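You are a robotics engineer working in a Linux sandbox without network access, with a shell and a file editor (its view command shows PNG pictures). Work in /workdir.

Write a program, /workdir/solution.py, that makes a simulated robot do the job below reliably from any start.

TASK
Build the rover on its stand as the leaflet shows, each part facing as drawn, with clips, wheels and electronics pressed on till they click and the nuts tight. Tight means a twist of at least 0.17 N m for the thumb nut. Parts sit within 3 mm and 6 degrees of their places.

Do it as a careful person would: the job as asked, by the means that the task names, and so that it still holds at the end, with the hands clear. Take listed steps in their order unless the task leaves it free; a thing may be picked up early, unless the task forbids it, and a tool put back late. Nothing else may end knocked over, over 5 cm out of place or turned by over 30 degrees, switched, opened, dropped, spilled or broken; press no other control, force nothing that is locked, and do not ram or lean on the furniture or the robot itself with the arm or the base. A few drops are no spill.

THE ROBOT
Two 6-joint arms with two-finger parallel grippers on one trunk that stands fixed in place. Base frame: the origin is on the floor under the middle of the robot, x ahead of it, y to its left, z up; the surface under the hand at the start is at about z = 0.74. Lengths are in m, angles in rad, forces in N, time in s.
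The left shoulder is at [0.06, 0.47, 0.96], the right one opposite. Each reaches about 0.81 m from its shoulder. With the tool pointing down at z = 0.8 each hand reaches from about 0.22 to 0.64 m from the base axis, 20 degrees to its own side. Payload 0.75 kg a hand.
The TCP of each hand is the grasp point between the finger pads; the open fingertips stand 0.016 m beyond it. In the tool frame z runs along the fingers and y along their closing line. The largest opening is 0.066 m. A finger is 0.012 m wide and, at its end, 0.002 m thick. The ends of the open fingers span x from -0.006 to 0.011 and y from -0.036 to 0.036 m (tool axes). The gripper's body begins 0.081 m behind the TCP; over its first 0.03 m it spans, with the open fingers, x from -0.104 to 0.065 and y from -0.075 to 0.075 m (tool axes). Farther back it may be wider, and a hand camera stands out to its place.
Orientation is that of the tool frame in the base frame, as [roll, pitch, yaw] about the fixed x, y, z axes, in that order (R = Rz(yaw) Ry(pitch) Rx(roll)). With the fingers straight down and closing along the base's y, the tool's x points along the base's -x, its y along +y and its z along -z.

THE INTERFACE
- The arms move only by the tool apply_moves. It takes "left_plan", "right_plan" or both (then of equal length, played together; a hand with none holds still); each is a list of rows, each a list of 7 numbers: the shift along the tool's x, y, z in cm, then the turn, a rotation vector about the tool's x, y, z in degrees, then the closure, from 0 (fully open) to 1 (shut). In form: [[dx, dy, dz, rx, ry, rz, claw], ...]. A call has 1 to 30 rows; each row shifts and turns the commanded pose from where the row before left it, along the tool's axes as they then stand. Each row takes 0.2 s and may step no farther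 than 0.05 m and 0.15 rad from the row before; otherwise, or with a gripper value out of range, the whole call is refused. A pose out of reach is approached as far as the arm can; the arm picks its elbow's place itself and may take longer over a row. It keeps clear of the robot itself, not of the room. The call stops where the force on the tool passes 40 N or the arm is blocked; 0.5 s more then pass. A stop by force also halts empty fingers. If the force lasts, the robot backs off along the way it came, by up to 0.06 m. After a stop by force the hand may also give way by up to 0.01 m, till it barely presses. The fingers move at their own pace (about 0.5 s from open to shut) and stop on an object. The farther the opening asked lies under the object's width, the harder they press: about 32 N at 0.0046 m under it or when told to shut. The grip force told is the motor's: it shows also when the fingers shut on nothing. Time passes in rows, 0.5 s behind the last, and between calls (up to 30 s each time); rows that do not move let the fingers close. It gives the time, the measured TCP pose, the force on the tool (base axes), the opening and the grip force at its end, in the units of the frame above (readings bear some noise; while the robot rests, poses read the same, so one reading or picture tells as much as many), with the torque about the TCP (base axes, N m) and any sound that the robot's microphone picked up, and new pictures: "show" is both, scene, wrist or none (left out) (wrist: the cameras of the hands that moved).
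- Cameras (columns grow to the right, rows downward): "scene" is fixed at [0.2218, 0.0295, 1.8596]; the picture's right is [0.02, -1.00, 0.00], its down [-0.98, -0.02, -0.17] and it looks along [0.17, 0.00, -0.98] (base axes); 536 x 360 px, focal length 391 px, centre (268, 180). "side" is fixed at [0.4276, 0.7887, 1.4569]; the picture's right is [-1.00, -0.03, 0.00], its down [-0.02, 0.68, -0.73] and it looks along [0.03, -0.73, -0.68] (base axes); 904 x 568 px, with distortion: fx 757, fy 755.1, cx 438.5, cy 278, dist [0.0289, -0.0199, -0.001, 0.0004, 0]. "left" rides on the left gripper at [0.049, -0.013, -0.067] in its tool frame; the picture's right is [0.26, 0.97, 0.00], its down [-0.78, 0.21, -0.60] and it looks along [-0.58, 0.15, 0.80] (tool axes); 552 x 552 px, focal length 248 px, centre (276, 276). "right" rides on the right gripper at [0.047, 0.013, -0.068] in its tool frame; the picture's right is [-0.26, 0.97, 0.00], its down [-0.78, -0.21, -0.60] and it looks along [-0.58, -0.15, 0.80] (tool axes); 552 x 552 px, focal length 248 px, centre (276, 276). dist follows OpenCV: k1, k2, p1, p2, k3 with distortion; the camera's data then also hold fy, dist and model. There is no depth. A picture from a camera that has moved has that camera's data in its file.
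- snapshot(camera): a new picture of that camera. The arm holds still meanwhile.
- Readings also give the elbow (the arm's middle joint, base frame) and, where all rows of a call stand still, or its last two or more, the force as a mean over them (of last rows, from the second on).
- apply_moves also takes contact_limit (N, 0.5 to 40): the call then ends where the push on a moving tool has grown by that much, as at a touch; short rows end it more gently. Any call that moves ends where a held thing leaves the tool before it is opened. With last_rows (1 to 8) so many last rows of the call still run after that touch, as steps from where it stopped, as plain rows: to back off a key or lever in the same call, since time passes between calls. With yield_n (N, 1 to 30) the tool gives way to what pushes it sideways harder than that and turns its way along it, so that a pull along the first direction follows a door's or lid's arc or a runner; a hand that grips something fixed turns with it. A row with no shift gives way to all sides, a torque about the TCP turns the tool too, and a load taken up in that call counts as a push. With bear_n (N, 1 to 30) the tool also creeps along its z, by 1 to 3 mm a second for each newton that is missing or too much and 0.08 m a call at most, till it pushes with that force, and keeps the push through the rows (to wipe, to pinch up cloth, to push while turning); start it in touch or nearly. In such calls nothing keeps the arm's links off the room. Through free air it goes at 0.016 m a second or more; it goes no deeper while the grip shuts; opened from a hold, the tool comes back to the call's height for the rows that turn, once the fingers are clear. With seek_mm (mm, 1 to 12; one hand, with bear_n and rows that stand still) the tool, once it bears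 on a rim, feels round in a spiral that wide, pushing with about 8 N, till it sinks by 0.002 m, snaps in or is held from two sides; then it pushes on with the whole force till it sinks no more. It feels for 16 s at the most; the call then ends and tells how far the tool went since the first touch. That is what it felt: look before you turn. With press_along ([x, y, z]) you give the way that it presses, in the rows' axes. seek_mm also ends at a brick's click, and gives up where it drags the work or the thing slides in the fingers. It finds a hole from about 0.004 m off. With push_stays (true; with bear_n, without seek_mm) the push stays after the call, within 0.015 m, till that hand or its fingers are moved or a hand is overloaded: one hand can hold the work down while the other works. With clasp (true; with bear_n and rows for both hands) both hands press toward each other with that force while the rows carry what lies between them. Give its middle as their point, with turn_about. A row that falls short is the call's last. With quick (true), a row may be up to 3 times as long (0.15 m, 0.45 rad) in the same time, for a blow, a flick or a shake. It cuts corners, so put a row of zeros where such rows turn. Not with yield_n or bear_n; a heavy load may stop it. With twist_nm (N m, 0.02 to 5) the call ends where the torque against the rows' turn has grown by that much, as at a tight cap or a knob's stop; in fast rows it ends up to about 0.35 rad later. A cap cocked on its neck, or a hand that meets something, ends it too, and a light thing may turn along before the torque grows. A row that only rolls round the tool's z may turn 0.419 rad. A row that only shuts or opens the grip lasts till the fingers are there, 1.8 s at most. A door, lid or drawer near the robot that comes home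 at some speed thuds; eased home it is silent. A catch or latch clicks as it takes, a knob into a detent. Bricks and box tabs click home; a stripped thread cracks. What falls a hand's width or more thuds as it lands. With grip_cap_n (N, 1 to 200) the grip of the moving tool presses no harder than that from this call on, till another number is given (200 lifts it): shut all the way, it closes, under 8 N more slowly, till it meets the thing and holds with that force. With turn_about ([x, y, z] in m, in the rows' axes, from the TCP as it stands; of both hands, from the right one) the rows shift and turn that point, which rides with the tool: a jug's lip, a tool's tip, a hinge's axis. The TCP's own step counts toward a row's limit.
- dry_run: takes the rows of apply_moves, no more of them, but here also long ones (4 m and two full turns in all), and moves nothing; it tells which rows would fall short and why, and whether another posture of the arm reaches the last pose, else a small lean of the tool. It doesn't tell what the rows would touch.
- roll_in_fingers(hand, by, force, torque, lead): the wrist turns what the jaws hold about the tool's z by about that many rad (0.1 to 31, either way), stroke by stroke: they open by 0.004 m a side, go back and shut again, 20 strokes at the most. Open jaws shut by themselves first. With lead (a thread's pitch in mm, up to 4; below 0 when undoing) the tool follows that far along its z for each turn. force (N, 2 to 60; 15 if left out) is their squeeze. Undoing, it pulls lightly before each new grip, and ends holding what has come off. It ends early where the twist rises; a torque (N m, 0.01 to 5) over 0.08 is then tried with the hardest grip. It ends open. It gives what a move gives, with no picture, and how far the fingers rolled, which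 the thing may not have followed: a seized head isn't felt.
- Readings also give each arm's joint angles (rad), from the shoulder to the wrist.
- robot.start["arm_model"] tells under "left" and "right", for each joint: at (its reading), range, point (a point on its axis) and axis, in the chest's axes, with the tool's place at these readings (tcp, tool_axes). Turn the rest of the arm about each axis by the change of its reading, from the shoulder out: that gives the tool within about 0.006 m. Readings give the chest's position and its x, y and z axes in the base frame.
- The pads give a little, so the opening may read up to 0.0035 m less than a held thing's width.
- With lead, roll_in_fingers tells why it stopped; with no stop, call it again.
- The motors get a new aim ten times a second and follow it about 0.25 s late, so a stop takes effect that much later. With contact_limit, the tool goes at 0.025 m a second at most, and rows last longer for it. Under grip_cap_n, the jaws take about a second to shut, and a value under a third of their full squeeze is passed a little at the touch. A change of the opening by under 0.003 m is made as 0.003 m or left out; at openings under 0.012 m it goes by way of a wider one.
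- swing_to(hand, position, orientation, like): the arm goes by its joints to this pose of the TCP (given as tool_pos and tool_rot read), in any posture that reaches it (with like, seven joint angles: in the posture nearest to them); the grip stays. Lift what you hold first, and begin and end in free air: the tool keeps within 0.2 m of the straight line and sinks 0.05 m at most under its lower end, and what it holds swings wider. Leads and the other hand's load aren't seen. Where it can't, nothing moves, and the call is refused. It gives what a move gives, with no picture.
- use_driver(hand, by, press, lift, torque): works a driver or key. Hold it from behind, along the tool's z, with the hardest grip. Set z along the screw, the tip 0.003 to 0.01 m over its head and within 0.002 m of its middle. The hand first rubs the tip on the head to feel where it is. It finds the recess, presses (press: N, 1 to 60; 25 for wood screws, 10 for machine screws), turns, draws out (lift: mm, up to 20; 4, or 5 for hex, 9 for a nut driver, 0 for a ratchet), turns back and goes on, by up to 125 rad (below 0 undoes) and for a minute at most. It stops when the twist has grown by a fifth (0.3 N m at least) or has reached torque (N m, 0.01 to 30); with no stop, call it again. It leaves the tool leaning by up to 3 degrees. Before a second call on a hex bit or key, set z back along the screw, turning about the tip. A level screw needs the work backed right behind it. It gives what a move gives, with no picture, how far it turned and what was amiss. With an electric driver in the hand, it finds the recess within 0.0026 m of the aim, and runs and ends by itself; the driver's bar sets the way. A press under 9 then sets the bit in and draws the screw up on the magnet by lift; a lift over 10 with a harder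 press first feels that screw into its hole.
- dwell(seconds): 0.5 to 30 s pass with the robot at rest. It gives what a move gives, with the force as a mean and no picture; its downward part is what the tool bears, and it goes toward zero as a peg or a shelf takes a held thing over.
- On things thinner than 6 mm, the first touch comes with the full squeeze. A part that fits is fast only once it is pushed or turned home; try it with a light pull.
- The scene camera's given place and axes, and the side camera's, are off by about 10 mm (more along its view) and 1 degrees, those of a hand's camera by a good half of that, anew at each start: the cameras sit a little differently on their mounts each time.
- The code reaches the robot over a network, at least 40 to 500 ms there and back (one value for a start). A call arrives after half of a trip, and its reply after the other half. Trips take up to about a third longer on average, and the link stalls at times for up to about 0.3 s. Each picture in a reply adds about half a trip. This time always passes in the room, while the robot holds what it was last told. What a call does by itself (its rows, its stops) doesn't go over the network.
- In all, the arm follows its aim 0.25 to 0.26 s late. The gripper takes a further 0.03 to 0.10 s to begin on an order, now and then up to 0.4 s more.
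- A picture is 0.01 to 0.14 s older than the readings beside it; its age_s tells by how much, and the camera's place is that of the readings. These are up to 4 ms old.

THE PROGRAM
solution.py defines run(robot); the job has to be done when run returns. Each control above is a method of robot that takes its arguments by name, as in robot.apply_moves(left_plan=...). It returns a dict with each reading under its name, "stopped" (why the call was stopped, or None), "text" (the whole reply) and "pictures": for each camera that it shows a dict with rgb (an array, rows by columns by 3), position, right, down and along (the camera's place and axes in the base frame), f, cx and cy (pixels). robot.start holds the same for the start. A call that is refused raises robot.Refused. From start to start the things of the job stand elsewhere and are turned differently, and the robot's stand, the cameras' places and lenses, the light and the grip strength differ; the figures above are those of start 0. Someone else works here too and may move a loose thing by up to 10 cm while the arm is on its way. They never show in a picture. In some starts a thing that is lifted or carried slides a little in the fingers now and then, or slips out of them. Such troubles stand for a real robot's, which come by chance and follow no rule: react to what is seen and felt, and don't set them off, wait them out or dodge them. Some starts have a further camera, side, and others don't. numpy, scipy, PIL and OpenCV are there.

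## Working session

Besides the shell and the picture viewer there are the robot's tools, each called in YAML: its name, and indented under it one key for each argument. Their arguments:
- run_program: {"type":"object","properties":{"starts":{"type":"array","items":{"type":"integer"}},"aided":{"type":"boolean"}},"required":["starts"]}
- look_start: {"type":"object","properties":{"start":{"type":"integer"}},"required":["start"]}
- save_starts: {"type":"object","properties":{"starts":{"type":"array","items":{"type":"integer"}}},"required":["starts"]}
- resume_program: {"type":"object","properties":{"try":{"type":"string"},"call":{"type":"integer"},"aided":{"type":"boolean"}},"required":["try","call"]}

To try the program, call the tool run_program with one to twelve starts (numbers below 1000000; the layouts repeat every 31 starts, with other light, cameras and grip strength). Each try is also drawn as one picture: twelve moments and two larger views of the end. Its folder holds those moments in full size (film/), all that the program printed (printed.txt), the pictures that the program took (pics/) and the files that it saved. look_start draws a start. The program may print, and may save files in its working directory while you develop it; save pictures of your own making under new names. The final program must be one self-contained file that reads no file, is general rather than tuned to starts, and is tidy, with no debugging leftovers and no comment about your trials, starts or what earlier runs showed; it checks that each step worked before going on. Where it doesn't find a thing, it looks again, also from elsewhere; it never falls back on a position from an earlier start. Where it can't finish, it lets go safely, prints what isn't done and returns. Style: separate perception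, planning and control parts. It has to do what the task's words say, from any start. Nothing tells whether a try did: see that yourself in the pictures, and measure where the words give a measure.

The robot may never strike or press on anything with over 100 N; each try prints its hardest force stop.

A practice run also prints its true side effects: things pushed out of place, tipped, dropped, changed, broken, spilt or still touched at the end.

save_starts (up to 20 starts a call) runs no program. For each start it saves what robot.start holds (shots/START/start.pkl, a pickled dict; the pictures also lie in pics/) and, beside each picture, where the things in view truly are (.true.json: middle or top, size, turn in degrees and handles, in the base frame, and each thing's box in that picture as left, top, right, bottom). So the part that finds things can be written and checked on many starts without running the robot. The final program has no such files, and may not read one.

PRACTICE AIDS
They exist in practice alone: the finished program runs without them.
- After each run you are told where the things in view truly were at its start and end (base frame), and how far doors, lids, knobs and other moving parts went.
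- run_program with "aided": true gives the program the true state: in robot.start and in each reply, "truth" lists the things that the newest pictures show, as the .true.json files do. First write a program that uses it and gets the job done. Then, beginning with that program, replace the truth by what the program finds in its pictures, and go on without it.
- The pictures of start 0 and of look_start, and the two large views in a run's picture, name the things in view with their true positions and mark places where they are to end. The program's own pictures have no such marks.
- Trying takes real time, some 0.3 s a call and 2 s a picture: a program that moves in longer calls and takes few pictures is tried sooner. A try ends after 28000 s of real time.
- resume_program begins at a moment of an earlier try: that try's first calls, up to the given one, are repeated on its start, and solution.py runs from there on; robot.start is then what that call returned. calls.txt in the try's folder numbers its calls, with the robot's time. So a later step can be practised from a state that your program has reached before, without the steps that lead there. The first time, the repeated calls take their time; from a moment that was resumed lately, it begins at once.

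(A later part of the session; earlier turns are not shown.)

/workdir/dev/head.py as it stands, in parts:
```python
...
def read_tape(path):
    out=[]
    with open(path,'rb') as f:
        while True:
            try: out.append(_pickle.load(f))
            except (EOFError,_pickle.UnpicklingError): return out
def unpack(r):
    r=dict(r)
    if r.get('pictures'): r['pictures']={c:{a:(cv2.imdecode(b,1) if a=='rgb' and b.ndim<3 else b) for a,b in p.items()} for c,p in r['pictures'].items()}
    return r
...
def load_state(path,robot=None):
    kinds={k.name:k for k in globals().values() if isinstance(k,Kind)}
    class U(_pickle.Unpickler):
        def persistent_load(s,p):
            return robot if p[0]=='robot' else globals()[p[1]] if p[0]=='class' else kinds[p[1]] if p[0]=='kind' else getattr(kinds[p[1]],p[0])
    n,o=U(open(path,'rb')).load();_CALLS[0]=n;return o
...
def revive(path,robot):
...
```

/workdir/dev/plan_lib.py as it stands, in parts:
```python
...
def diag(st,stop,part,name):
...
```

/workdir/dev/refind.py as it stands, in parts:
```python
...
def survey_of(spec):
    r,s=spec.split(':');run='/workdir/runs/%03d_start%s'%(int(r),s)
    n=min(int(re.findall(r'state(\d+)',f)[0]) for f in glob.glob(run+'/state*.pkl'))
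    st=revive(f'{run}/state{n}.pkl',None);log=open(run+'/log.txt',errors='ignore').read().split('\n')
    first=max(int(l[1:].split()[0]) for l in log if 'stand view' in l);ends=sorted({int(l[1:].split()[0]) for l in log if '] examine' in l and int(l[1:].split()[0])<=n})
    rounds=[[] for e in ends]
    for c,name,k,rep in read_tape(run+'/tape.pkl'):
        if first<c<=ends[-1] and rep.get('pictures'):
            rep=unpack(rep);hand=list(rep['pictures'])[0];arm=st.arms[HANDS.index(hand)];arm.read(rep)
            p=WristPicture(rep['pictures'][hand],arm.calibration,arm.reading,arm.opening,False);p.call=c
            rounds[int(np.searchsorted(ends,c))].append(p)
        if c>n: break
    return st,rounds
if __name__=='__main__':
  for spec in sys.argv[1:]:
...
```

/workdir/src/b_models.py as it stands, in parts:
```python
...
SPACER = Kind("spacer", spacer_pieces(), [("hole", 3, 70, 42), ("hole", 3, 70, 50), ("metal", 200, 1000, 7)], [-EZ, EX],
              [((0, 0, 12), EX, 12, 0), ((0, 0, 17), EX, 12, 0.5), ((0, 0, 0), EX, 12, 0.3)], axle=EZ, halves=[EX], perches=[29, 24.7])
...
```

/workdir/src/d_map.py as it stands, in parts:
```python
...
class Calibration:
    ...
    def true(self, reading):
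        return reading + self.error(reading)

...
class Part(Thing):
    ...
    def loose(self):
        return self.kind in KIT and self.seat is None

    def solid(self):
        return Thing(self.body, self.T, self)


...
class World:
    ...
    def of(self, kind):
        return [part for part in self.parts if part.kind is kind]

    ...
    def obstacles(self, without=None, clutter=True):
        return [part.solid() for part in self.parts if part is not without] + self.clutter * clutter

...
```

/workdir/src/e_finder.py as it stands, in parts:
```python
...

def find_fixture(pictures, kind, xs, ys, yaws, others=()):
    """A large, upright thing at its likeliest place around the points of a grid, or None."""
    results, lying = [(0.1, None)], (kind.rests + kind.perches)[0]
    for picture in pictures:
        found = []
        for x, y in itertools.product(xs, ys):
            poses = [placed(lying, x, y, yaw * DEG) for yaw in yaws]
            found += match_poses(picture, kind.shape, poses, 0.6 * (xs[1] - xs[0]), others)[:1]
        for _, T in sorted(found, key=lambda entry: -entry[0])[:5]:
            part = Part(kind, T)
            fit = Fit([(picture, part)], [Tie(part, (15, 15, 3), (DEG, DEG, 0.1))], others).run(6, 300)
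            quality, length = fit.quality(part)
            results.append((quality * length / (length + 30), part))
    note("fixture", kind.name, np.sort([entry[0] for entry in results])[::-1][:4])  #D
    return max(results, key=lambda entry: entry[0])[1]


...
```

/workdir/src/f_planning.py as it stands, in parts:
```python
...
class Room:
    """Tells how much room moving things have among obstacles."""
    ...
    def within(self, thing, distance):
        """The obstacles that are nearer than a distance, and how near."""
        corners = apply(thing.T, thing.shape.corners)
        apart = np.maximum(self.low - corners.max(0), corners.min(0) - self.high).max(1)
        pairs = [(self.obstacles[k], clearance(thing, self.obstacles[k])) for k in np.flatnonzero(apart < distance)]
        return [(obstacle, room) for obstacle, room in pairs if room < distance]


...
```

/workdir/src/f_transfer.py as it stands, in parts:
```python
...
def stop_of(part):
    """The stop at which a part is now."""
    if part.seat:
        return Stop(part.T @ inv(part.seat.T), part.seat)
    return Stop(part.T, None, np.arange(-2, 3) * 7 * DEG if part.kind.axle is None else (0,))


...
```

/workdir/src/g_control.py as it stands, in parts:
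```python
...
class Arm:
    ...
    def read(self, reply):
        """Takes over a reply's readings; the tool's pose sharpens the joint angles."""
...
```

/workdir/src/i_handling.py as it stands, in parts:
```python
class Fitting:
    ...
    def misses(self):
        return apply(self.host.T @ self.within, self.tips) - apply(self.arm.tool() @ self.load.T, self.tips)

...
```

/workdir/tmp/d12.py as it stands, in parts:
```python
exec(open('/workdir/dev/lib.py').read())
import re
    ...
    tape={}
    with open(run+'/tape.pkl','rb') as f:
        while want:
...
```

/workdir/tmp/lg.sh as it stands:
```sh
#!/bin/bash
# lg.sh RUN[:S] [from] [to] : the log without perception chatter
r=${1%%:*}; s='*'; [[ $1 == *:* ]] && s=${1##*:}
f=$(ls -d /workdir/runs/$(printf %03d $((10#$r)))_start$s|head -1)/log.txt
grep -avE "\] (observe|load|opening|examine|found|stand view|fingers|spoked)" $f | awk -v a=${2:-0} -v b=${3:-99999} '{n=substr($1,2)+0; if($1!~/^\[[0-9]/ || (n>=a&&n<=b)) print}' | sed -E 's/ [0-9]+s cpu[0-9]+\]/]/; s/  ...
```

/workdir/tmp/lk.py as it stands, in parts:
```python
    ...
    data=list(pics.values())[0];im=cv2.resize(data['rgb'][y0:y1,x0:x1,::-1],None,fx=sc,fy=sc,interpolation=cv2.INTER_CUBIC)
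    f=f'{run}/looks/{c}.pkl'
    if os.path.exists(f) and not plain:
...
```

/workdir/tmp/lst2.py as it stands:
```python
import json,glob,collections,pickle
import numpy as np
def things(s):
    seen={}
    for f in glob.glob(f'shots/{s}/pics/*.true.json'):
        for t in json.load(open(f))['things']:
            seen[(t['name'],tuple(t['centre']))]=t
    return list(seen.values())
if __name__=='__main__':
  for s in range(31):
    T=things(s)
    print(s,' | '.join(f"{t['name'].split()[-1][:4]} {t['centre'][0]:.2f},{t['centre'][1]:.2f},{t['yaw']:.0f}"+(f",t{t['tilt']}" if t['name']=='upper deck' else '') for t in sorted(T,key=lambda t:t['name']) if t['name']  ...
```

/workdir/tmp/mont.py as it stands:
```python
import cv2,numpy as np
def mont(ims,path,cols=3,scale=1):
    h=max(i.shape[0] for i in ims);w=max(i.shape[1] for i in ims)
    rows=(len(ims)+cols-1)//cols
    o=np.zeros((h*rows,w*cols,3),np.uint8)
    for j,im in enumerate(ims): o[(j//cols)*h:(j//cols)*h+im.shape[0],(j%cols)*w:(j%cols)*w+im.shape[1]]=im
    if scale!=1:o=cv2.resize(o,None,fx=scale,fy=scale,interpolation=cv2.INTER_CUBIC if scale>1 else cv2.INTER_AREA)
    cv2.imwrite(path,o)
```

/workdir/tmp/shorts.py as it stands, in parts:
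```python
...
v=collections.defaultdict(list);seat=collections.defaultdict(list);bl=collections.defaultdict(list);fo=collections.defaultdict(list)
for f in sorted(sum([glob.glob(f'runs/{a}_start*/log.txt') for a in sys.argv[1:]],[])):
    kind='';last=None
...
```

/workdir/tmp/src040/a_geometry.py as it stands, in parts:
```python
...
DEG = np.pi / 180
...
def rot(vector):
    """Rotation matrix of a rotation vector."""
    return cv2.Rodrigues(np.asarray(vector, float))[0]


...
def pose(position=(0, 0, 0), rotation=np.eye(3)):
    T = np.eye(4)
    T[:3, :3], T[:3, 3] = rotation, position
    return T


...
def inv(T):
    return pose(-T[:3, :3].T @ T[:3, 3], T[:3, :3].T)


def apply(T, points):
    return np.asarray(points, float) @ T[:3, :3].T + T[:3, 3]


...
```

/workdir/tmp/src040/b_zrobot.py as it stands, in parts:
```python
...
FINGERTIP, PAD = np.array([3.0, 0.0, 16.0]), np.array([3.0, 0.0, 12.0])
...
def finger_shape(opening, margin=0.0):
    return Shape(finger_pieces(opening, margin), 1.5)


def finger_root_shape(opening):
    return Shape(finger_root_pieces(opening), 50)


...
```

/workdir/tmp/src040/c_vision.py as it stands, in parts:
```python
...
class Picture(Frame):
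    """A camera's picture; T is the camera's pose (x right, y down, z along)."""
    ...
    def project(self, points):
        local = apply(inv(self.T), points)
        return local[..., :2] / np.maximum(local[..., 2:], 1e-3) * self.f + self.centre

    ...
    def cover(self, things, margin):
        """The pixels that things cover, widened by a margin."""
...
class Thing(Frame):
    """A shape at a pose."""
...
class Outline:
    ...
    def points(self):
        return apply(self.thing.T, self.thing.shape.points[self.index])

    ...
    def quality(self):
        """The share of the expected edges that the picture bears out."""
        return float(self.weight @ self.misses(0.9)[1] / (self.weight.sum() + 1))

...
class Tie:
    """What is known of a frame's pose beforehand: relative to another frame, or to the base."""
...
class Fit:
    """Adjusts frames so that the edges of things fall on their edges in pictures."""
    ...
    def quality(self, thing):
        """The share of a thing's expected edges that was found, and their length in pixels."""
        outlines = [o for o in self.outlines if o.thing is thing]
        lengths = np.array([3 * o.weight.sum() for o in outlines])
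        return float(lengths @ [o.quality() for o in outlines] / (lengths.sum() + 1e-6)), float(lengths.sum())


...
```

```bash
cd /workdir && sed -n 290,373p src/c_vision.py; grep -n "^def gap" -A8 src/a_geometry.py; grep -n "^def twist" -A6 src/a_geometry.py; cat dev/lib.py
```

```text
        return rows * weight[:, None], miss * weight

    def tie_rows(self, tie):
        rows = np.zeros((6, 6 * len(self.frames)))
        rows[:, self.slot[id(tie.frame)]] = np.eye(6)
        if id(tie.to) in self.slot:
            rows[:, self.slot[id(tie.to)]] = -lever(tie.frame.T[:3, 3] - tie.to.T[:3, 3])
        return tie.weights @ rows, tie.weights @ gap(tie.frame.T, tie.to.T @ tie.relative)

    def step(self, spread):
        blocks = [self.rows(o, spread) for o in self.outlines if len(o.index)] + [self.tie_rows(t) for t in self.ties]
        self.information = sum(a.T @ a for a, _ in blocks)
        change = np.linalg.solve(self.information, sum(a.T @ b for a, b in blocks))
        for frame in self.frames:
            frame.T = twist(change[self.slot[id(frame)]], frame.T[:3, 3]) @ frame.T

    def quality(self, thing):
        """The share of a thing's expected edges that was found, and their length in pixels."""
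        outlines = [o for o in self.outlines if o.thing is thing]
        lengths = np.array([3 * o.weight.sum() for o in outlines])
        return float(lengths @ [o.quality() for o in outlines] / (lengths.sum() + 1e-6)), float(lengths.sum())


class Matcher:
    """Slides outlines over a part of a picture to find where they match best."""

    def __init__(self, picture, middle, half, slack=1.2):
        self.picture, self.half = picture, int(half)
        self.corner = np.rint(middle).astype(int) - self.half
        v, u = np.mgrid[:2 * self.half + 1, :2 * self.half + 1]
        uv = np.stack([u, v], -1) + self.corner
        colours, shown = picture.sample(uv), picture.shows(uv, 0)
        du, dv = cv2.Sobel(colours, -1, 1, 0) / 8, cv2.Sobel(colours, -1, 0, 1) / 8
        slopes = [np.sqrt(((du * np.cos(a) + dv * np.sin(a)) ** 2).mean(-1)) for a in np.arange(8) * np.pi / 8]
        floor = 0.008 + 0.02 * colours.mean(-1)
        self.edges = []
        for k in range(8):
            edge = np.maximum(slopes[k] - slopes[k - 4], 0)
            edge = np.where(shown, edge ** 2 / (edge ** 2 + floor ** 2), 0.3).astype(np.float32)
            self.edges.append(cv2.GaussianBlur(edge, (0, 0), slack))
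        self.looks = np.where(shown, np.moveaxis(likeness(colours, picture.glare), -1, 0), 0.3).astype(np.float32)

    def best_shift(self, outline, reach):
        """The best score of an outline and its shift in pixels."""
        uv = self.picture.project(outline.points()) - self.corner
        turn = np.rint(np.arctan2(outline.normal[:, 1], outline.normal[:, 0]) / np.pi * 8).astype(int) % 8
        spots = np.rint([uv, uv + 1.8 * outline.normal, uv - 1.8 * outline.normal]).astype(int)
        spots = np.clip(spots, reach, 2 * self.half - reach)
        total = np.zeros((2 * reach + 1,) * 2, np.float32)
        for k, (a, b) in enumerate(outline.material.T):
            here, plus, minus = ((slice(v - reach, v + reach + 1), slice(u - reach, u + reach + 1))
                                 for u, v in spots[:, k])
            if a == UNKNOWN:
                a, b, plus, minus = b, a, minus, plus
            if b != UNKNOWN:
                colour = (self.looks[a][plus] + self.looks[b][minus]) / 2
            elif a < len(HUES) or a == MATERIAL["black"]:
                colour = self.looks[a][plus] * (1 - 0.8 * self.looks[a][minus])
            else:
                colour = self.looks[a][plus]
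            total += outline.weight[k] * (self.edges[turn[k]][here] + 0.2) * (colour + 0.15)
        v, u = np.unravel_index(total.argmax(), total.shape)
        return float(total[v, u] / (outline.weight.sum() + 3)), np.array([u - reach, v - reach])


def match_poses(picture, shape, poses, reach, others=(), level=True):
    """Ranks poses of a shape, each shifted by up to reach mm (on its level, or across the view)."""
    middles = np.array([apply(T, shape.centre) for T in poses])
    local = apply(inv(picture.T), middles.mean(0))
    if local[2] < 20:
        return []
    scale = picture.f / local[2]
    pixels = int(np.clip(reach * scale, 2, 90))
    extent = (shape.radius + np.linalg.norm(middles - middles.mean(0), axis=1).max()) * scale * norm(local) / local[2]
    matcher = Matcher(picture, picture.project(middles.mean(0)), min(extent + pixels + 6, 420))
    ranked = []
    for T, middle in zip(poses, middles):
        outline = Outline(picture, Thing(shape, T), others, most=70)
        if len(outline.index) > 5:
            score, shift = matcher.best_shift(outline, pixels)
            uv, eye = picture.project(middle) + shift, picture.T[:3, 3]
            moved = picture.on_level(uv, middle[2]) if level else eye + picture.rays(uv) * norm(middle - eye)
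            ranked.append((score, pose(moved - middle) @ T))
    return sorted(ranked, key=lambda entry: -entry[0])
98:def gap(A, B):
99-    """Shift and turn, in the outer frame, that lead from pose A to pose B."""
100-    return np.r_[B[:3, 3] - A[:3, 3], rotvec(B[:3, :3] @ A[:3, :3].T)]
101-
102-
103-def blend(A, B, share):
104-    return twist(gap(A, B) * share, A[:3, 3]) @ A
105-
106-
81:def twist(step, about):
82-    """Rigid motion of a 6-vector (shift, turn about a point)."""
83-    return pose(step[:3]) @ spin(step[3:], about)
84-
85-
86-def carried_along(points, origins, axes):
87-    """Shift and turn at points for a unit turn about each axis."""
import sys,pickle,json,os,time,glob
sys.path[:0]=['/workdir/tmp']
for f in sorted(glob.glob('/workdir/src/*.py')): exec(compile(open(f).read(),f,'exec'))
exec(compile(open('/workdir/dev/head.py').read(),'head','exec'))
from mont import mont
from lst2 import things as truth
np.set_printoptions(precision=2,suppress=True,linewidth=200)
def overlay(p,outs,sc=2,size=None,pad=25,label=''):
    uv=np.vstack([p.project(o.points()) for o in outs]+[np.zeros((0,2))])
    if not len(uv): uv=np.array([[200,200],[300,300.]])
    c=(uv.min(0)+uv.max(0))/2;half=np.ptp(uv,axis=0).max()/2+pad
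    if size: sc=size/(2*half)
    M=np.array([[sc,0,-(c[0]-half)*sc],[0,sc,-(c[1]-half)*sc]])
    im=cv2.warpAffine(p.rgb[...,::-1].copy(),M,(int(2*half*sc+.5),)*2,flags=cv2.INTER_CUBIC)
    for o in outs:
        if not len(o.index):continue
        t=o.misses(0.9)[1]
        for q,tt in zip(p.project(o.points())@M[:,:2].T+M[:,2],t):
            cv2.circle(im,tuple((q*16).astype(int)),10,(0,255,0) if tt>0.3 else (0,0,255),-1,cv2.LINE_AA,4)
    cv2.putText(im,'%s %s'%(label,' '.join('%.2f'%o.quality() for o in outs[:4])),(5,20),0,0.6,(0,255,255),2)
    return im
def start(s): return pickle.load(open(f'/workdir/shots/{s}/start.pkl','rb'))
```

```bash
cd /workdir && cat > dev/slips.py <<'EOF'
# slips.py RUN:S ... : statistics of the logged SLIP events (absolute support, displacement of supported edges)
exec(open('/workdir/dev/lib.py').read())
import re
def wrist(data,T,mount,op):
    p=Picture(data);p.T=T;tool=inv(mount)
    p.hidden=p.cover([Thing(finger_root_shape(op),T@tool)],10);p.riders=[Thing(finger_shape(op,0.7),tool)]
    p.calibration=type('C',(),{'mount':lambda s:mount})()
    return p
def nums(s): return np.array([float(x) for x in s.replace('[',' ').replace(']',' ').split()])
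def events(run):
    tape={t[0]:t for t in read_tape(run+'/tape.pkl')}
    for l in open(run+'/log.txt',errors='ignore'):
        m=re.match(r'\[(\d+) \d+s cpu\d+\] SLIP \[(.*?)\]',l)
        if not m: continue
        c=int(m[1]);g=nums(m[2])/[1,1,1,57,57,57]
        if not os.path.exists(f'{run}/looks/{c}.pkl'): continue
        T,ff,cen,hand,op,mount,things,held=load_state(f'{run}/looks/{c}.pkl')
        pics=unpack(tape[c][3]).get('pictures')
        if not held or not pics: continue
        tool=T@inv(mount);after=inv(tool)@things[-1].T
        anchor=pose(after[:3,3]-g[:3],rot(-g[3:])@after[:3,:3])
        yield c,things[-1].kind,wrist(pics[hand],T,mount,op),tool,anchor,after,things[:-1],g
if __name__=='__main__':
  for a in sys.argv[1:]:
    for run in sorted(glob.glob('/workdir/runs/%03d_start%s'%(int(a.split(':')[0]),a.split(':')[1] if ':' in a else '*'))):
        for c,kind,p,tool,anchor,after,others,g in events(run):
            def fit(T,shift,turn,reach):
                th=Thing(kind.shape,tool@T);return Fit([(p,th)],[Tie(th,shift,np.array(turn)*DEG,at=tool@pose(PAD))],others).run(reach,500).outlines[0]
            f=fit(anchor,.3,.4,3);s=fit(after,.3,.4,2)
            sf,ss=(o.weight*o.misses(.9)[1] for o in (f,s))
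            d=((p.project(s.points())-p.project(apply(f.thing.T,kind.shape.points[s.index])))*s.normal).sum(1)
            print(run[-11:],c,kind.name[:7],(g*[1,1,1,57,57,57])[[0,2,4]].round(1),'q %.2f %.2f'%(f.quality(),s.quality()),'sup %.0f %.0f'%(sf.sum(),ss.sum()),'moved %.2f'%(ss@np.abs(d)/ss.sum()),'share %.2f'%(ss@(np.abs(d)>1.2)/ss.sum()))
EOF
(python3 dev/slips.py 40 > tmp/s40.txt &  python3 dev/slips.py 42 > tmp/s42.txt; wait); cat tmp/s40.txt tmp/s42.txt | sed -E 's/_start/:/; s/ +/ /g' | sort -k3,3 -s | cut -c3-100
```

```text
2:65 211 battery [-0.4 3.7 0.2] q 0.43 0.88 sup 105 207 moved 1.65 share 0.51
0:55 1469 beacon [ 1.6 -3.7 1.2] q 0.38 0.56 sup 27 43 moved 1.20 share 0.45
0:55 1484 beacon [-0.3 -0.1 -3. ] q 0.48 0.62 sup 35 49 moved 0.64 share 0.16
0:56 1098 beacon [-0.1 -0.1 -3.2] q 0.48 0.60 sup 28 42 moved 0.61 share 0.17
2:71 1255 board [-1.4 0.8 -3.3] q 0.58 0.72 sup 210 289 moved 0.45 share 0.13
0:44 150 chassis [-1.1 2.6 0.3] q 0.35 0.60 sup 194 342 moved 2.16 share 0.47
0:31 271 clip [0.1 3.3 0. ] q 0.25 0.80 sup 36 109 moved 2.63 share 0.64
0:31 291 clip [ 1. -0.2 1.9] q 0.45 0.51 sup 33 36 moved 0.43 share 0.00
0:31 310 clip [ 0.1 3.6 -0.1] q 0.24 0.81 sup 35 111 moved 2.86 share 0.64
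0:32 302 clip [0.8 0.1 1.8] q 0.50 0.54 sup 46 45 moved 0.66 share 0.29
0:38 262 clip [ 1.3 -1.2 1.1] q 0.51 0.61 sup 36 38 moved 0.42 share 0.10
0:48 279 clip [ 1. -1.1 -0.2] q 0.46 0.53 sup 40 46 moved 0.74 share 0.26
0:48 296 clip [ 1.4 -2. 0. ] q 0.50 0.60 sup 40 49 moved 1.04 share 0.35
2:62 289 clip [0.2 2.1 0.3] q 0.73 0.78 sup 98 104 moved 0.25 share 0.00
2:66 265 clip [3.2 0.5 0.4] q 0.20 0.64 sup 16 58 moved 4.94 share 0.69
2:68 224 clip [ 1.1 -0.9 0.6] q 0.46 0.54 sup 35 43 moved 0.39 share 0.01
0:31 253 motor [-1.5 3.4 -4.3] q 0.41 0.70 sup 62 100 moved 2.09 share 0.32
0:44 189 motor [-0.5 2.7 -2.7] q 0.59 0.76 sup 75 90 moved 0.67 share 0.17
0:56 156 motor [-1.1 4.6 -5.5] q 0.27 0.86 sup 39 126 moved 3.10 share 0.64
2:65 264 motor [-0.7 3.1 -1.6] q 0.52 0.56 sup 85 85 moved 0.55 share 0.20
2:66 132 motor [ 1.4 -2. 3. ] q 0.58 0.64 sup 91 109 moved 0.84 share 0.24
2:66 138 motor [-1.4 2.4 -1.8] q 0.54 0.60 sup 92 93 moved 0.58 share 0.17
2:66 186 motor [ 0.5 -0.4 4.8] q 0.54 0.65 sup 77 108 moved 1.11 share 0.21
2:71 154 motor [-1. 2.4 -2.6] q 0.49 0.77 sup 79 116 moved 1.43 share 0.34
2:92 224 motor [ 0.6 -0. -1.7] q 0.52 0.59 sup 78 89 moved 0.46 share 0.07
2:92 226 motor [-0.8 -0.5 -4.1] q 0.53 0.59 sup 78 91 moved 0.43 share 0.04
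2:66 1159 sensor [1.8 2.5 3.6] q 0.18 0.69 sup 34 130 moved 3.79 share 0.87
0:31 119 spacer [-1.9 -1.5 -7.4] q 0.54 0.64 sup 22 26 moved 0.97 share 0.34
0:32 437 spacer [-2.3 -1. -6.6] q 0.64 0.68 sup 26 27 moved 0.30 share 0.00
0:32 450 spacer [-0. 2.2 3.2] q 0.57 0.63 sup 22 23 moved 0.58 share 0.04
0:32 452 spacer [-1.2 -1.3 -6.1] q 0.43 0.62 sup 16 24 moved 1.09 share 0.43
0:32 453 spacer [-0.3 -1.8 -3.8] q 0.59 0.65 sup 23 26 moved 0.77 share 0.21
0:32 454 spacer [ 1.6 -0.9 2. ] q 0.60 0.65 sup 21 23 moved 0.39 share 0.00
0:32 469 spacer [2.1 1.8 8.3] q 0.63 0.68 sup 24 27 moved 0.38 share 0.00
0:32 471 spacer [ 2.3 -0.7 4.6] q 0.68 0.73 sup 27 30 moved 0.36 share 0.00
0:32 488 spacer [-1.7 -0.8 -5. ] q 0.70 0.76 sup 28 28 moved 0.21 share 0.00
0:32 594 spacer [-0.4 -0.5 -2.2] q 0.71 0.76 sup 21 21 moved 0.15 share 0.00
0:32 595 spacer [-0.5 -0.3 -2.2] q 0.72 0.78 sup 21 22 moved 0.15 share 0.00
0:32 616 spacer [1.3 2.5 7.5] q 0.54 0.58 sup 23 24 moved 0.29 share 0.00
0:32 618 spacer [ 2. -0.4 5.2] q 0.66 0.70 sup 25 28 moved 0.31 share 0.00
0:38 106 spacer [ 1.9 -0.3 4.7] q 0.50 0.49 sup 21 20 moved 0.76 share 0.22
0:38 355 spacer [2.1 2. 7.8] q 0.61 0.70 sup 28 26 moved 0.89 share 0.24
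0:38 359 spacer [-0.9 -1.1 -2.7] q 0.52 0.54 sup 13 13 moved 0.89 share 0.41
0:38 370 spacer [ 0.3 -2.7 -3.5] q 0.56 0.62 sup 23 25 moved 0.52 share 0.00
0:38 401 spacer [-0.9 -1.6 -4.2] q 0.65 0.70 sup 27 28 moved 0.26 share 0.00
0:44 368 spacer [0.4 2.5 2. ] q 0.57 0.69 sup 17 23 moved 0.64 share 0.12
0:44 370 spacer [-1. -0.2 -2.4] q 0.63 0.68 sup 20 21 moved 0.33 share 0.12
0:44 406 spacer [ 0. -2.2 -2.8] q 0.69 0.74 sup 25 26 moved 0.28 share 0.00
0:44 420 spacer [-0.2 -1.8 -2.7] q 0.60 0.67 sup 22 23 moved 0.21 share 0.00
0:48 394 spacer [-2. -1. -7.7] q 0.51 0.62 sup 23 26 moved 0.65 share 0.20
0:48 424 spacer [ 0.2 0.7 -0.6] q 0.69 0.71 sup 29 31 moved 0.27 share 0.00
0:48 426 spacer [0.6 0.2 0.8] q 0.63 0.65 sup 27 28 moved 0.04 share 0.00
0:48 428 spacer [-0.8 -0.2 -0.4] q 0.48 0.74 sup 20 32 moved 1.81 share 0.75
0:48 468 spacer [ 1.8 -0.2 4.1] q 0.63 0.70 sup 26 28 moved 0.23 share 0.00
0:48 529 spacer [ 0.2 -2.4 -2.6] q 0.61 0.67 sup 25 27 moved 0.28 share 0.00
0:55 351 spacer [0.5 0.7 0.9] q 0.74 0.80 sup 31 33 moved 0.39 share 0.00
0:55 354 spacer [2.8 0.4 8.5] q 0.69 0.73 sup 29 30 moved 0.48 share 0.05
0:55 370 spacer [-0.7 -2. -4.4] q 0.69 0.74 sup 26 28 moved 0.26 share 0.00
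0:55 382 spacer [ 1.9 -2.1 2.2] q 0.64 0.73 sup 19 22 moved 0.48 share 0.00
0:59 325 spacer [ 0.1 -2.9 -3.7] q 0.54 0.62 sup 22 25 moved 0.37 share 0.00
0:59 328 spacer [-0. -1.4 -1.8] q 0.69 0.69 sup 27 28 moved 0.20 share 0.00
0:59 364 spacer [-1.9 -1.9 -6.7] q 0.64 0.68 sup 27 29 moved 0.33 share 0.00
0:59 387 spacer [-1.6 -0.5 -6. ] q 0.63 0.66 sup 26 28 moved 0.44 share 0.00
0:59 388 spacer [-1.5 -0.4 -4.5] q 0.61 0.66 sup 26 28 moved 0.20 share 0.00
0:59 411 spacer [-1.8 -1.9 -6.5] q 0.65 0.66 sup 27 28 moved 0.34 share 0.00
0:59 426 spacer [-1.2 -0.2 -4.3] q 0.59 0.66 sup 24 26 moved 0.45 share 0.00
0:59 432 spacer [-1.8 -0.7 -5.7] q 0.65 0.69 sup 26 28 moved 0.22 share 0.00
0:59 437 spacer [ 1.7 -1.7 2.3] q 0.54 0.58 sup 16 18 moved 0.49 share 0.05
0:59 452 spacer [1.9 0.5 5.7] q 0.65 0.70 sup 26 29 moved 0.35 share 0.00
0:59 492 spacer [ 2.1 -0.5 6.2] q 0.62 0.65 sup 26 27 moved 0.47 share 0.00
0:59 495 spacer [-1.1 0.6 0.3] q 0.50 0.56 sup 16 16 moved 0.52 share 0.00
0:59 516 spacer [ 0. -2.2 -2.8] q 0.59 0.67 sup 18 23 moved 0.43 share 0.00
0:60 366 spacer [1.6 0.4 4.6] q 0.68 0.72 sup 27 29 moved 0.30 share 0.00
0:60 381 spacer [ 0.5 -2.4 -1.6] q 0.66 0.72 sup 24 26 moved 0.38 share 0.00
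0:60 405 spacer [-0.3 -1.5 -2.3] q 0.68 0.74 sup 25 25 moved 0.21 share 0.00
2:62 119 spacer [ 1.4 -0.9 2.4] q 0.68 0.74 sup 17 19 moved 0.19 share 0.00
2:62 415 spacer [2.4 2. 9.4] q 0.59 0.74 sup 23 26 moved 0.38 share 0.00
2:62 416 spacer [2.3 0.1 6.1] q 0.70 0.77 sup 26 25 moved 0.30 share 0.00
2:62 432 spacer [2.1 1. 7. ] q 0.70 0.74 sup 27 28 moved 0.25 share 0.00
2:62 442 spacer [1.9 0.5 5.5] q 0.70 0.76 sup 26 25 moved 0.18 share 0.00
2:62 462 spacer [1. 0.8 3.5] q 0.75 0.78 sup 27 27 moved 0.07 share 0.00
2:62 478 spacer [0.6 0.3 1.9] q 0.74 0.75 sup 25 25 moved 0.04 share 0.00
2:62 596 spacer [ -6.5 6.1 -30. ] q 0.32 0.36 sup 9 6 moved 5.24 share 0.83
2:62 615 spacer [ 0.1 -2.1 -2.4] q 0.58 0.71 sup 15 19 moved 0.46 share 0.00
2:62 616 spacer [-0.7 -1.5 -4.2] q 0.69 0.74 sup 19 19 moved 0.35 share 0.00
2:62 637 spacer [ 1.7 -0.1 2.6] q 0.65 0.79 sup 20 22 moved 0.45 share 0.00
2:62 665 spacer [-0.4 -0.6 -2.1] q 0.47 0.52 sup 13 14 moved 0.23 share 0.05
2:62 1148 spacer [-0. -1.6 -6.6] q 0.36 0.49 sup 14 8 moved 0.95 share 0.44
2:65 410 spacer [ 2.8 -1.3 4.8] q 0.70 0.74 sup 29 31 moved 0.38 share 0.00
2:65 479 spacer [-0.2 -2.4 -3.8] q 0.69 0.73 sup 27 30 moved 0.31 share 0.00
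2:66 360 spacer [-1.7 1.1 -1.5] q 0.63 0.76 sup 27 30 moved 0.72 share 0.08
2:66 376 spacer [ 0.6 -3.1 -2.6] q 0.59 0.70 sup 24 30 moved 0.49 share 0.00
2:66 405 spacer [-0.2 -2.2 -4.3] q 0.60 0.66 sup 24 27 moved 0.38 share 0.00
2:67 327 spacer [-0.9 -1. -5.3] q 0.45 0.56 sup 11 14 moved 1.13 share 0.50
2:67 340 spacer [-1.5 0. -4.5] q 0.66 0.70 sup 16 17 moved 0.19 share 0.00
2:67 343 spacer [-1. -0.9 -5.3] q 0.65 0.75 sup 15 20 moved 0.72 share 0.04
2:68 342 spacer [-1.6 -2.6 -7.4] q 0.62 0.67 sup 26 27 moved 0.36 share 0.00
2:68 345 spacer [-0.8 -1.9 -4.6] q 0.69 0.73 sup 28 28 moved 0.18 share 0.00
2:68 364 spacer [-0.9 -0.8 -3.4] q 0.73 0.73 sup 28 29 moved 0.10 share 0.00
2:70 430 spacer [-0.9 -2. -5.7] q 0.59 0.71 sup 26 29 moved 0.44 share 0.00
2:70 687 spacer [ -1. 4.2 -30.6] q 0.19 0.41 sup 8 11 moved 5.60 share 0.87
2:71 317 spacer [ 1.5 -0.6 2.8] q 0.70 0.75 sup 28 28 moved 0.33 share 0.00
2:71 352 spacer [ 2. -1.8 4.3] q 0.51 0.63 sup 21 24 moved 0.90 share 0.35
2:71 365 spacer [-0.3 -2.1 -3.5] q 0.64 0.72 sup 22 25 moved 0.24 share 0.00
2:71 399 spacer [1.2 1.1 1.2] q 0.62 0.76 sup 25 30 moved 0.78 share 0.13
2:75 422 spacer [-1.4 -1.5 -5.2] q 0.62 0.65 sup 23 23 moved 0.22 share 0.00
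2:75 429 spacer [-1.3 -1.2 -5.4] q 0.72 0.74 sup 26 29 moved 0.32 share 0.00
2:75 496 spacer [-0.7 -1. -3.6] q 0.70 0.74 sup 27 30 moved 0.17 share 0.00
2:75 515 spacer [-0.8 -2. -4.5] q 0.65 0.71 sup 25 27 moved 0.39 share 0.00
2:75 526 spacer [ 1.7 -1.4 2.2] q 0.67 0.73 sup 21 22 moved 0.29 share 0.00
2:75 599 spacer [-0.9 0.6 -2.6] q 0.68 0.73 sup 25 29 moved 0.43 share 0.00
2:75 617 spacer [-0. -2. -2.6] q 0.57 0.62 sup 22 23 moved 0.26 share 0.00
2:75 643 spacer [ 6.3 2.2 17.4] q 0.39 0.45 sup 15 20 moved 2.64 share 0.14
2:75 688 spacer [-0. -1.9 -2.6] q 0.69 0.75 sup 28 29 moved 0.29 share 0.00
2:90 379 spacer [-0.3 -2.2 -4.2] q 0.60 0.66 sup 24 26 moved 0.38 share 0.00
2:90 395 spacer [1.1 0.3 3.5] q 0.52 0.54 sup 17 17 moved 0.14 share 0.00
2:90 423 spacer [-2.2 -1.3 -8.3] q 0.60 0.69 sup 24 28 moved 0.52 share 0.00
2:90 429 spacer [-0.8 -2.2 -5.2] q 0.63 0.68 sup 26 28 moved 0.36 share 0.00
2:90 446 spacer [-0.6 -1.1 -2.9] q 0.69 0.71 sup 28 29 moved 0.07 share 0.00
2:90 458 spacer [-0.6 -0.7 -2.4] q 0.69 0.72 sup 28 30 moved 0.04 share 0.00
2:90 639 spacer [-2.2 -1.8 -9.3] q 0.62 0.71 sup 25 29 moved 0.59 share 0.16
0:48 608 thumb n [-1.2 -0.5 -5.5] q 0.70 0.78 sup 52 58 moved 0.46 share 0.01
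0:55 1204 thumb n [-0.9 -0.8 -4.8] q 0.70 0.75 sup 55 59 moved 0.16 share 0.00
0:56 663 thumb n [ 1.8 1.7 -0.5] q 0.24 0.73 sup 12 50 moved 5.00 share 0.94
0:59 967 thumb n [-1.2 -0.4 -6. ] q 0.59 0.78 sup 48 58 moved 0.45 share 0.03
2:67 439 thumb n [-1.3 0.2 -4.7] q 0.50 0.55 sup 39 40 moved 0.18 share 0.00
0:44 480 upper d [-0. 4.8 1.6] q 0.39 0.61 sup 231 354 moved 1.28 share 0.32
0:58 452 upper d [-1.1 -0.7 -3. ] q 0.46 0.75 sup 212 345 moved 1.23 share 0.35
0:60 482 upper d [-0.8 -0. -2.2] q 0.45 0.59 sup 231 302 moved 0.35 share 0.05
2:66 489 upper d [0.9 0.5 3.1] q 0.36 0.64 sup 207 353 moved 1.15 share 0.35
0:32 402 wheel [-0.6 -0.4 -3.5] q 0.72 0.72 sup 35 38 moved 0.27 share 0.00
0:32 406 wheel [0.8 0.4 6.6] q 0.63 0.55 sup 33 45 moved 0.82 share 0.36
0:32 416 wheel [ 0.1 -0.1 -2. ] q 0.68 0.56 sup 55 33 moved 0.22 share 0.00
0:33 320 wheel [ 0.9 -2.9 -0. ] q 0.68 0.71 sup 44 44 moved 0.56 share 0.03
0:33 392 wheel [-1.2 -2.5 -3.5] q 0.47 0.66 sup 28 40 moved 1.53 share 0.39
0:33 482 wheel [1.1 0.3 2.1] q 0.68 0.78 sup 54 61 moved 0.29 share 0.00
0:48 369 wheel [ 0. -0. -4.4] q 0.61 0.61 sup 42 42 moved 0.15 share 0.00
0:56 294 wheel [-1.1 -0.5 2.9] q 0.74 0.72 sup 60 46 moved 0.12 share 0.00
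0:59 258 wheel [ 0.2 -0.2 4.9] q 0.78 0.72 sup 66 50 moved 0.16 share 0.00
0:60 297 wheel [-0.6 -2.1 -1.9] q 0.58 0.54 sup 38 34 moved 0.48 share 0.10
0:60 300 wheel [0.2 1.5 1.9] q 0.49 0.59 sup 33 35 moved 0.64 share 0.21
2:62 333 wheel [ 0.2 -0.8 2.3] q 0.61 0.62 sup 29 31 moved 0.25 share 0.02
2:65 374 wheel [-3.3 14.5 -5.6] q 0.32 0.97 sup 23 64 moved 9.64 share 0.62
2:67 234 wheel [-0.2 -1.8 -4.4] q 0.54 0.64 sup 34 43 moved 0.68 share 0.04
2:68 308 wheel [-0.1 0.5 2.7] q 0.77 0.79 sup 55 44 moved 0.13 share 0.00
2:70 362 wheel [ 1.6 -1.2 1.7] q 0.50 0.57 sup 26 28 moved 0.79 share 0.31
2:71 279 wheel [-0.2 -0.1 -3.4] q 0.64 0.66 sup 50 45 moved 0.21 share 0.00
2:75 372 wheel [-0.6 -0.4 1.1] q 0.72 0.80 sup 55 61 moved 0.32 share 0.00
2:90 322 wheel [0.1 0.2 2.8] q 0.77 0.80 sup 62 65 moved 0.10 share 0.00
```

```bash
cd /workdir && tmp/lg.sh 042:70 470 1000 | cut -c1-200 | head -24; echo; tmp/lg.sh 042:65 100 180 | cut -c1-200 | head -24; ls runs/042_start70/*.pkl runs/042_start65/*.pkl | xargs -n1 basename | tr '\n' ' '; cat dev/plan_lib.py
```

```text
[473] reached [0.31 0.15 0.06]
[474] settle 0.55 [-0.05 -0.19 -0.21 -0.59 -0.32 8.62] pinch at [4.19 0.06 9.7 ]
[486] TROUBLE no spacer could be brought to its seat
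[580] TROUBLE no spacer could be brought to its seat
[674] plan spacer inf
[681] pinpoint spacer 0.66 1.2
[685] reached [0.53 0.35 0.38]
[686] settle 0.17 [ 0.57 -0.52 0.06 0.05 0.14 1.91] pinch at [ 3.15 -0.36 11.41]
[687] SLIP [ -0.95 0.14 4.17 -1.06 -30.61 2.24] 0.19 0.41 7.673611505351587
[699] TROUBLE no spacer could be brought to its seat
[793] plan spacer inf
[797] TROUBLE no spacer could be brought to its seat
[891] TROUBLE no spacer could be brought to its seat
[951] plan spacer inf
[956] TROUBLE no spacer could be brought to its seat
[956] plan spacer inf
[964] pinpoint spacer 0.6 1.2
[968] reached [-0.33 -0.92 -0.83]
[969] settle 0.44 [-0.78 0.97 -0.06 -0.01 0.1 0.14] pinch at [ 3.51 -0.09 12.97]
[982] TROUBLE there was no way to put the spacer aside

[110] checkpoint 0
[110] plan motor 6.3 | r w19 [369. -10. 751.] tilt 15 | r w19 [ 521. -313. 751.] tilt 15 | r w19 [ 521. -313. 751.] tilt 15 | r w19 [501. -36. 795.] tilt 15 
[113] pinpoint motor 0.9 1.2
[117] reached [ 0.19 -0.52 -1.2 ]
[118] settle 0.84 [-0.55 -0.67 0.04 -0.5 -0.49 -0.22] pinch at [ 2.75 -0.07 13.11]
[126] pinpoint motor 0.88 0.6
[126] checkpoint 0
[126] plan sensor 16.9 | r w45 [572. -64. 753.] tilt 20 | r w45 [316. 2. 753.] tilt 20 | l w45 [316. 2. 753.] tilt 40 | l w45 [328. 2. 766.] tilt 39 | l w42 [328. 2. 766.] tilt 41 | l w42 [334. 30. 75
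[128] pinpoint sensor 0.91 0.7
[132] reached [-0.49 0.12 -0.6 ]
[133] settle 0.82 [-0.32 0.48 -0.55 -0.31 0.05 0.33] pinch at [ 3.44 0.05 10.67]
[140] pinpoint sensor 0.94 1.1
[140] checkpoint 0
[140] plan spacer 6.7 | l w12 [592. 35. 761.] tilt 30 | l w12 [390. 305. 761.] tilt 30 | l w12 [390. 305. 761.] tilt 10 | l w12 [402. 40. 805.] tilt 10 
[143] pinpoint spacer 0.82 0.9
[147] reached [ 0.56 -0.36 2.56]
[148] settle 0.6 [ 0.48 0.74 0.17 -0.16 -0.14 -0.11] pinch at [ 5.2 -0.12 10.29]
[156] pinpoint spacer 0.77 0.7
[156] checkpoint 0
[156] plan spacer inf
[161] TROUBLE there was no way to put the spacer aside
[161] plan spacer inf
[166] TROUBLE there was no way to put the spacer aside
[166] plan chassis 4.0 | l w58 [500. 186. 763.] tilt 20 | l w58 [474. 3. 784.] tilt 20 
state110.pkl state126.pkl state1318.pkl state140.pkl state156.pkl state201.pkl state220.pkl state268.pkl state287.pkl state310.pkl state333.pkl state352.pkl state364.pkl state385.pkl state399.pkl state470.pkl state499.pkl state529.pkl tape.pkl state111.pkl state1172.pkl state126.pkl state140.pkl state162.pkl state187.pkl state212.pkl state232.pkl state248.pkl state270.pkl state286.pkl state315.pkl state334.pkl state346.pkl state366.pkl state378.pkl state407.pkl state439.pkl state461.pkl tape.pkl exec(open('/workdir/dev/lib.py').read())
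import collections
def stock(s):
    fs=sorted(glob.glob(f'/workdir/stocks/{s}.pkl'))
    st=load_state(fs[0]) if fs else load_state(f'/workdir/tmp/found{s}.pkl')[0]
    st.__class__=Builder;st.seats=[x for step in assembly_steps() for x in step];W=st.world;st.clearings=collections.Counter();W.__dict__.setdefault("around_deck",[])
    for p in W.parts: p.seat=None;p.part=None;p.levels=None;p.absences=0;p.fast=False
    for p in W.clutter: p.part=None
    for a in st.arms:
        c=a.calibration;a.held=None;a.failures=[];a.chain=c.chain=Chain(a.chain.shoulder)
        if not hasattr(c,'local'): c.local,c.local_doubt,c.locality=np.zeros(6),np.diag(c.LOCAL_SPREAD**2),np.zeros(6)
    W.clutter[0]=Thing(trunk_shape(),np.eye(4))
    if not fs: W.table=np.vstack([p.middle() for p in W.parts if p.kind is not LEAFLET]+[apply(W.of(LEAFLET)[0].T,[(0,-200,0),(0,200,0)])])
    return st
def diag(st,stop,part,name):
    K=part.kind;W=st.world
    holds=[(a,g) for a in st.arms for g in grasps_of(K)];room=Room(W.obstacles(part))
    tr=Transfers(K,holds,stop,[],[stop],room,room);c=tr.cost[0];out=collections.defaultdict(collections.Counter)
    for y,h in zip(*np.nonzero(np.isfinite(c))):
        a,g=holds[h];T=stop.poses(K)[0][y]@g.T;sh=gripper_shape(a.hand,g.opening)
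        why={(o.part.kind.name if o.part else 'clutter') for r in (0,18,45) for o,d in room.within(Thing(sh,pose(r*EZ)@T),1)}
        if height_over_table(Thing(sh,T))<0.7: why.add('table')
        t=angle_between(T[:3,2],-EZ)/DEG*(-1 if T[2,0]>0 else 1)
        out[a.hand[0],round(g.width),int(round(t/10)*10)][','.join(sorted(w[:5] for w in why)) or 'OK']+=1
    print('   ',name,stop.T[:3,3].round(),'up',stop.T[2,:3].round(1),' '.join(f"{k[0]}w{k[1]}t{k[2]}:"+('OK%d'%v['OK'] if 'OK' in v else '/'.join(list(v)[:2])) for k,v in sorted(out.items())))
```

```bash
cd /workdir && tmp/lg.sh 042:70 455 486 | cut -c1-200; cat > tmp/d5.py <<'EOF'
exec(open('/workdir/dev/plan_lib.py').read())
for path in ('042_start70/state461','042_start65/state156'):
    st=revive(f'/workdir/runs/{path}.pkl',None)
    for p in st.world.of(SPACER):
        if p.loose():
            diag(st,stop_of(p),p,'spacer')
            print([(o.part.kind.name if o.part else 'clutter',round(d)) for o,d in Room(st.world.obstacles(p)).within(p.solid(),29)])
EOF
python3 tmp/d5.py; tmp/lg.sh 042:70 0 120 | grep -a "plan spacer" | cut -c1-200; python3 - <<'EOF'
import json,glob
for s in (3,8):
    f=sorted(glob.glob(f'/workdir/shots/{s}/pics/*scene*true.json'))[0]
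    d=json.load(open(f));d=d if isinstance(d,list) else d.get('things',d)
    for t in d:
        if 'spacer' in t['name']: print(s,{k:v for k,v in t.items() if k in('name','centre','middle','size','top','yaw')})
EOF
```

```text
[455] advance [ 0.3 -1.22 -29.46] [29.46] [ 0.38 -0.95 3.18]
[456] advance [ 0.61 -1.63 -16.79] [16.79] [-0.75 0.56 3.32]
[457] advance [ 0.49 -1.51 -5.05] [5.05] [ 0.56 -1.28 3.39]
[458] advance [-0.11 -0.71 0.3 ] [-0.3] [ 0.44 -0.67 6.38]
[458] seated [-0.11 -0.71 0.3 ]
[461] misfit spacer 1 0.76 [-0.2 0.74 0.39 0.92 0.35 0. ]
[461] checkpoint 11
[461] plan spacer inf
[469] pinpoint spacer 0.62 3.8
[473] reached [0.31 0.15 0.06]
[474] settle 0.55 [-0.05 -0.19 -0.21 -0.59 -0.32 8.62] pinch at [4.19 0.06 9.7 ]
[486] TROUBLE no spacer could be brought to its seat
    spacer [625. 366. 746.] up [-1.  -0.2 -0. ] lw12t-40:table/peg p,table lw12t-30:table/peg p,table lw12t-20:table/peg p,table lw12t-10:table/peg p,table lw12t0:OK9 lw12t10:table/peg p,table lw12t20:table/peg p,table lw12t30:table/peg p,table lw12t40:table/peg p,table lw12t50:peg p,table
[('peg plate', 0)]
    spacer [342. 280. 761.] up [-0.  0.  1.] lw12t-50:OK27 lw12t-40:OK71 lw12t-30:OK133 lw12t-20:OK195 lw12t-10:OK226 lw12t0:OK230 lw12t10:OK217 lw12t20:OK172 lw12t30:OK153 lw12t40:OK110 lw12t50:OK58 lw12t60:OK11 lw12t70:clutt/batte,clutt
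[]
    spacer [385. 247. 761.] up [0. 0. 1.] lw12t-50:OK31 lw12t-40:OK81 lw12t-30:OK124 lw12t-20:OK162 lw12t-10:OK189 lw12t0:OK215 lw12t10:OK197 lw12t20:OK160 lw12t30:OK119 lw12t40:OK98 lw12t50:OK48 lw12t60:OK9 lw12t70:clutt/batte,clutt
[('chassis', 28)]
    spacer [469. -36. 745.] up [-1.  -0.2 -0. ] lw12t-40:stand,table/clip,senso,stand,table lw12t-30:stand,table lw12t-20:stand,table lw12t20:stand,table lw12t30:stand,table lw12t40:stand,table lw12t50:stand,table rw12t-40:stand,table/clip,stand,table rw12t-30:stand,table rw12t-20:stand,table rw12t-10:stand,table rw12t0:stand,table rw12t10:stand,table rw12t20:stand,table rw12t30:stand,table rw12t40:stand,table rw12t50:stand,table
[('stand', -2)]
    spacer [390. 305. 761.] up [0. 0. 1.] lw12t-50:OK42 lw12t-40:OK103 lw12t-30:OK156 lw12t-20:OK202 lw12t-10:OK228 lw12t0:OK230 lw12t10:OK221 lw12t20:OK174 lw12t30:OK143 lw12t40:OK108 lw12t50:OK77 lw12t60:OK42 lw12t70:OK4
[]
3 {'name': 'tall spacer', 'centre': [0.593, 0.032, 0.761], 'size': [0.012, 0.012, 0.042], 'yaw': -79.0}
3 {'name': 'tall spacer', 'centre': [0.386, 0.244, 0.761], 'size': [0.012, 0.012, 0.042], 'yaw': -136.0}
3 {'name': 'tall spacer', 'centre': [0.344, 0.278, 0.761], 'size': [0.012, 0.012, 0.042], 'yaw': 77.0}
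3 {'name': 'tall spacer', 'centre': [0.526, 0.067, 0.746], 'size': [0.012, 0.012, 0.042], 'yaw': 0.0}
8 {'name': 'tall spacer', 'centre': [0.364, 0.093, 0.761], 'size': [0.012, 0.012, 0.042], 'yaw': -21.0}
8 {'name': 'tall spacer', 'centre': [0.627, 0.364, 0.746], 'size': [0.012, 0.012, 0.042], 'yaw': -67.0}
8 {'name': 'tall spacer', 'centre': [0.531, 0.103, 0.761], 'size': [0.012, 0.012, 0.042], 'yaw': -122.0}
8 {'name': 'tall spacer', 'centre': [0.338, 0.317, 0.761], 'size': [0.012, 0.012, 0.042], 'yaw': -4.0}
```

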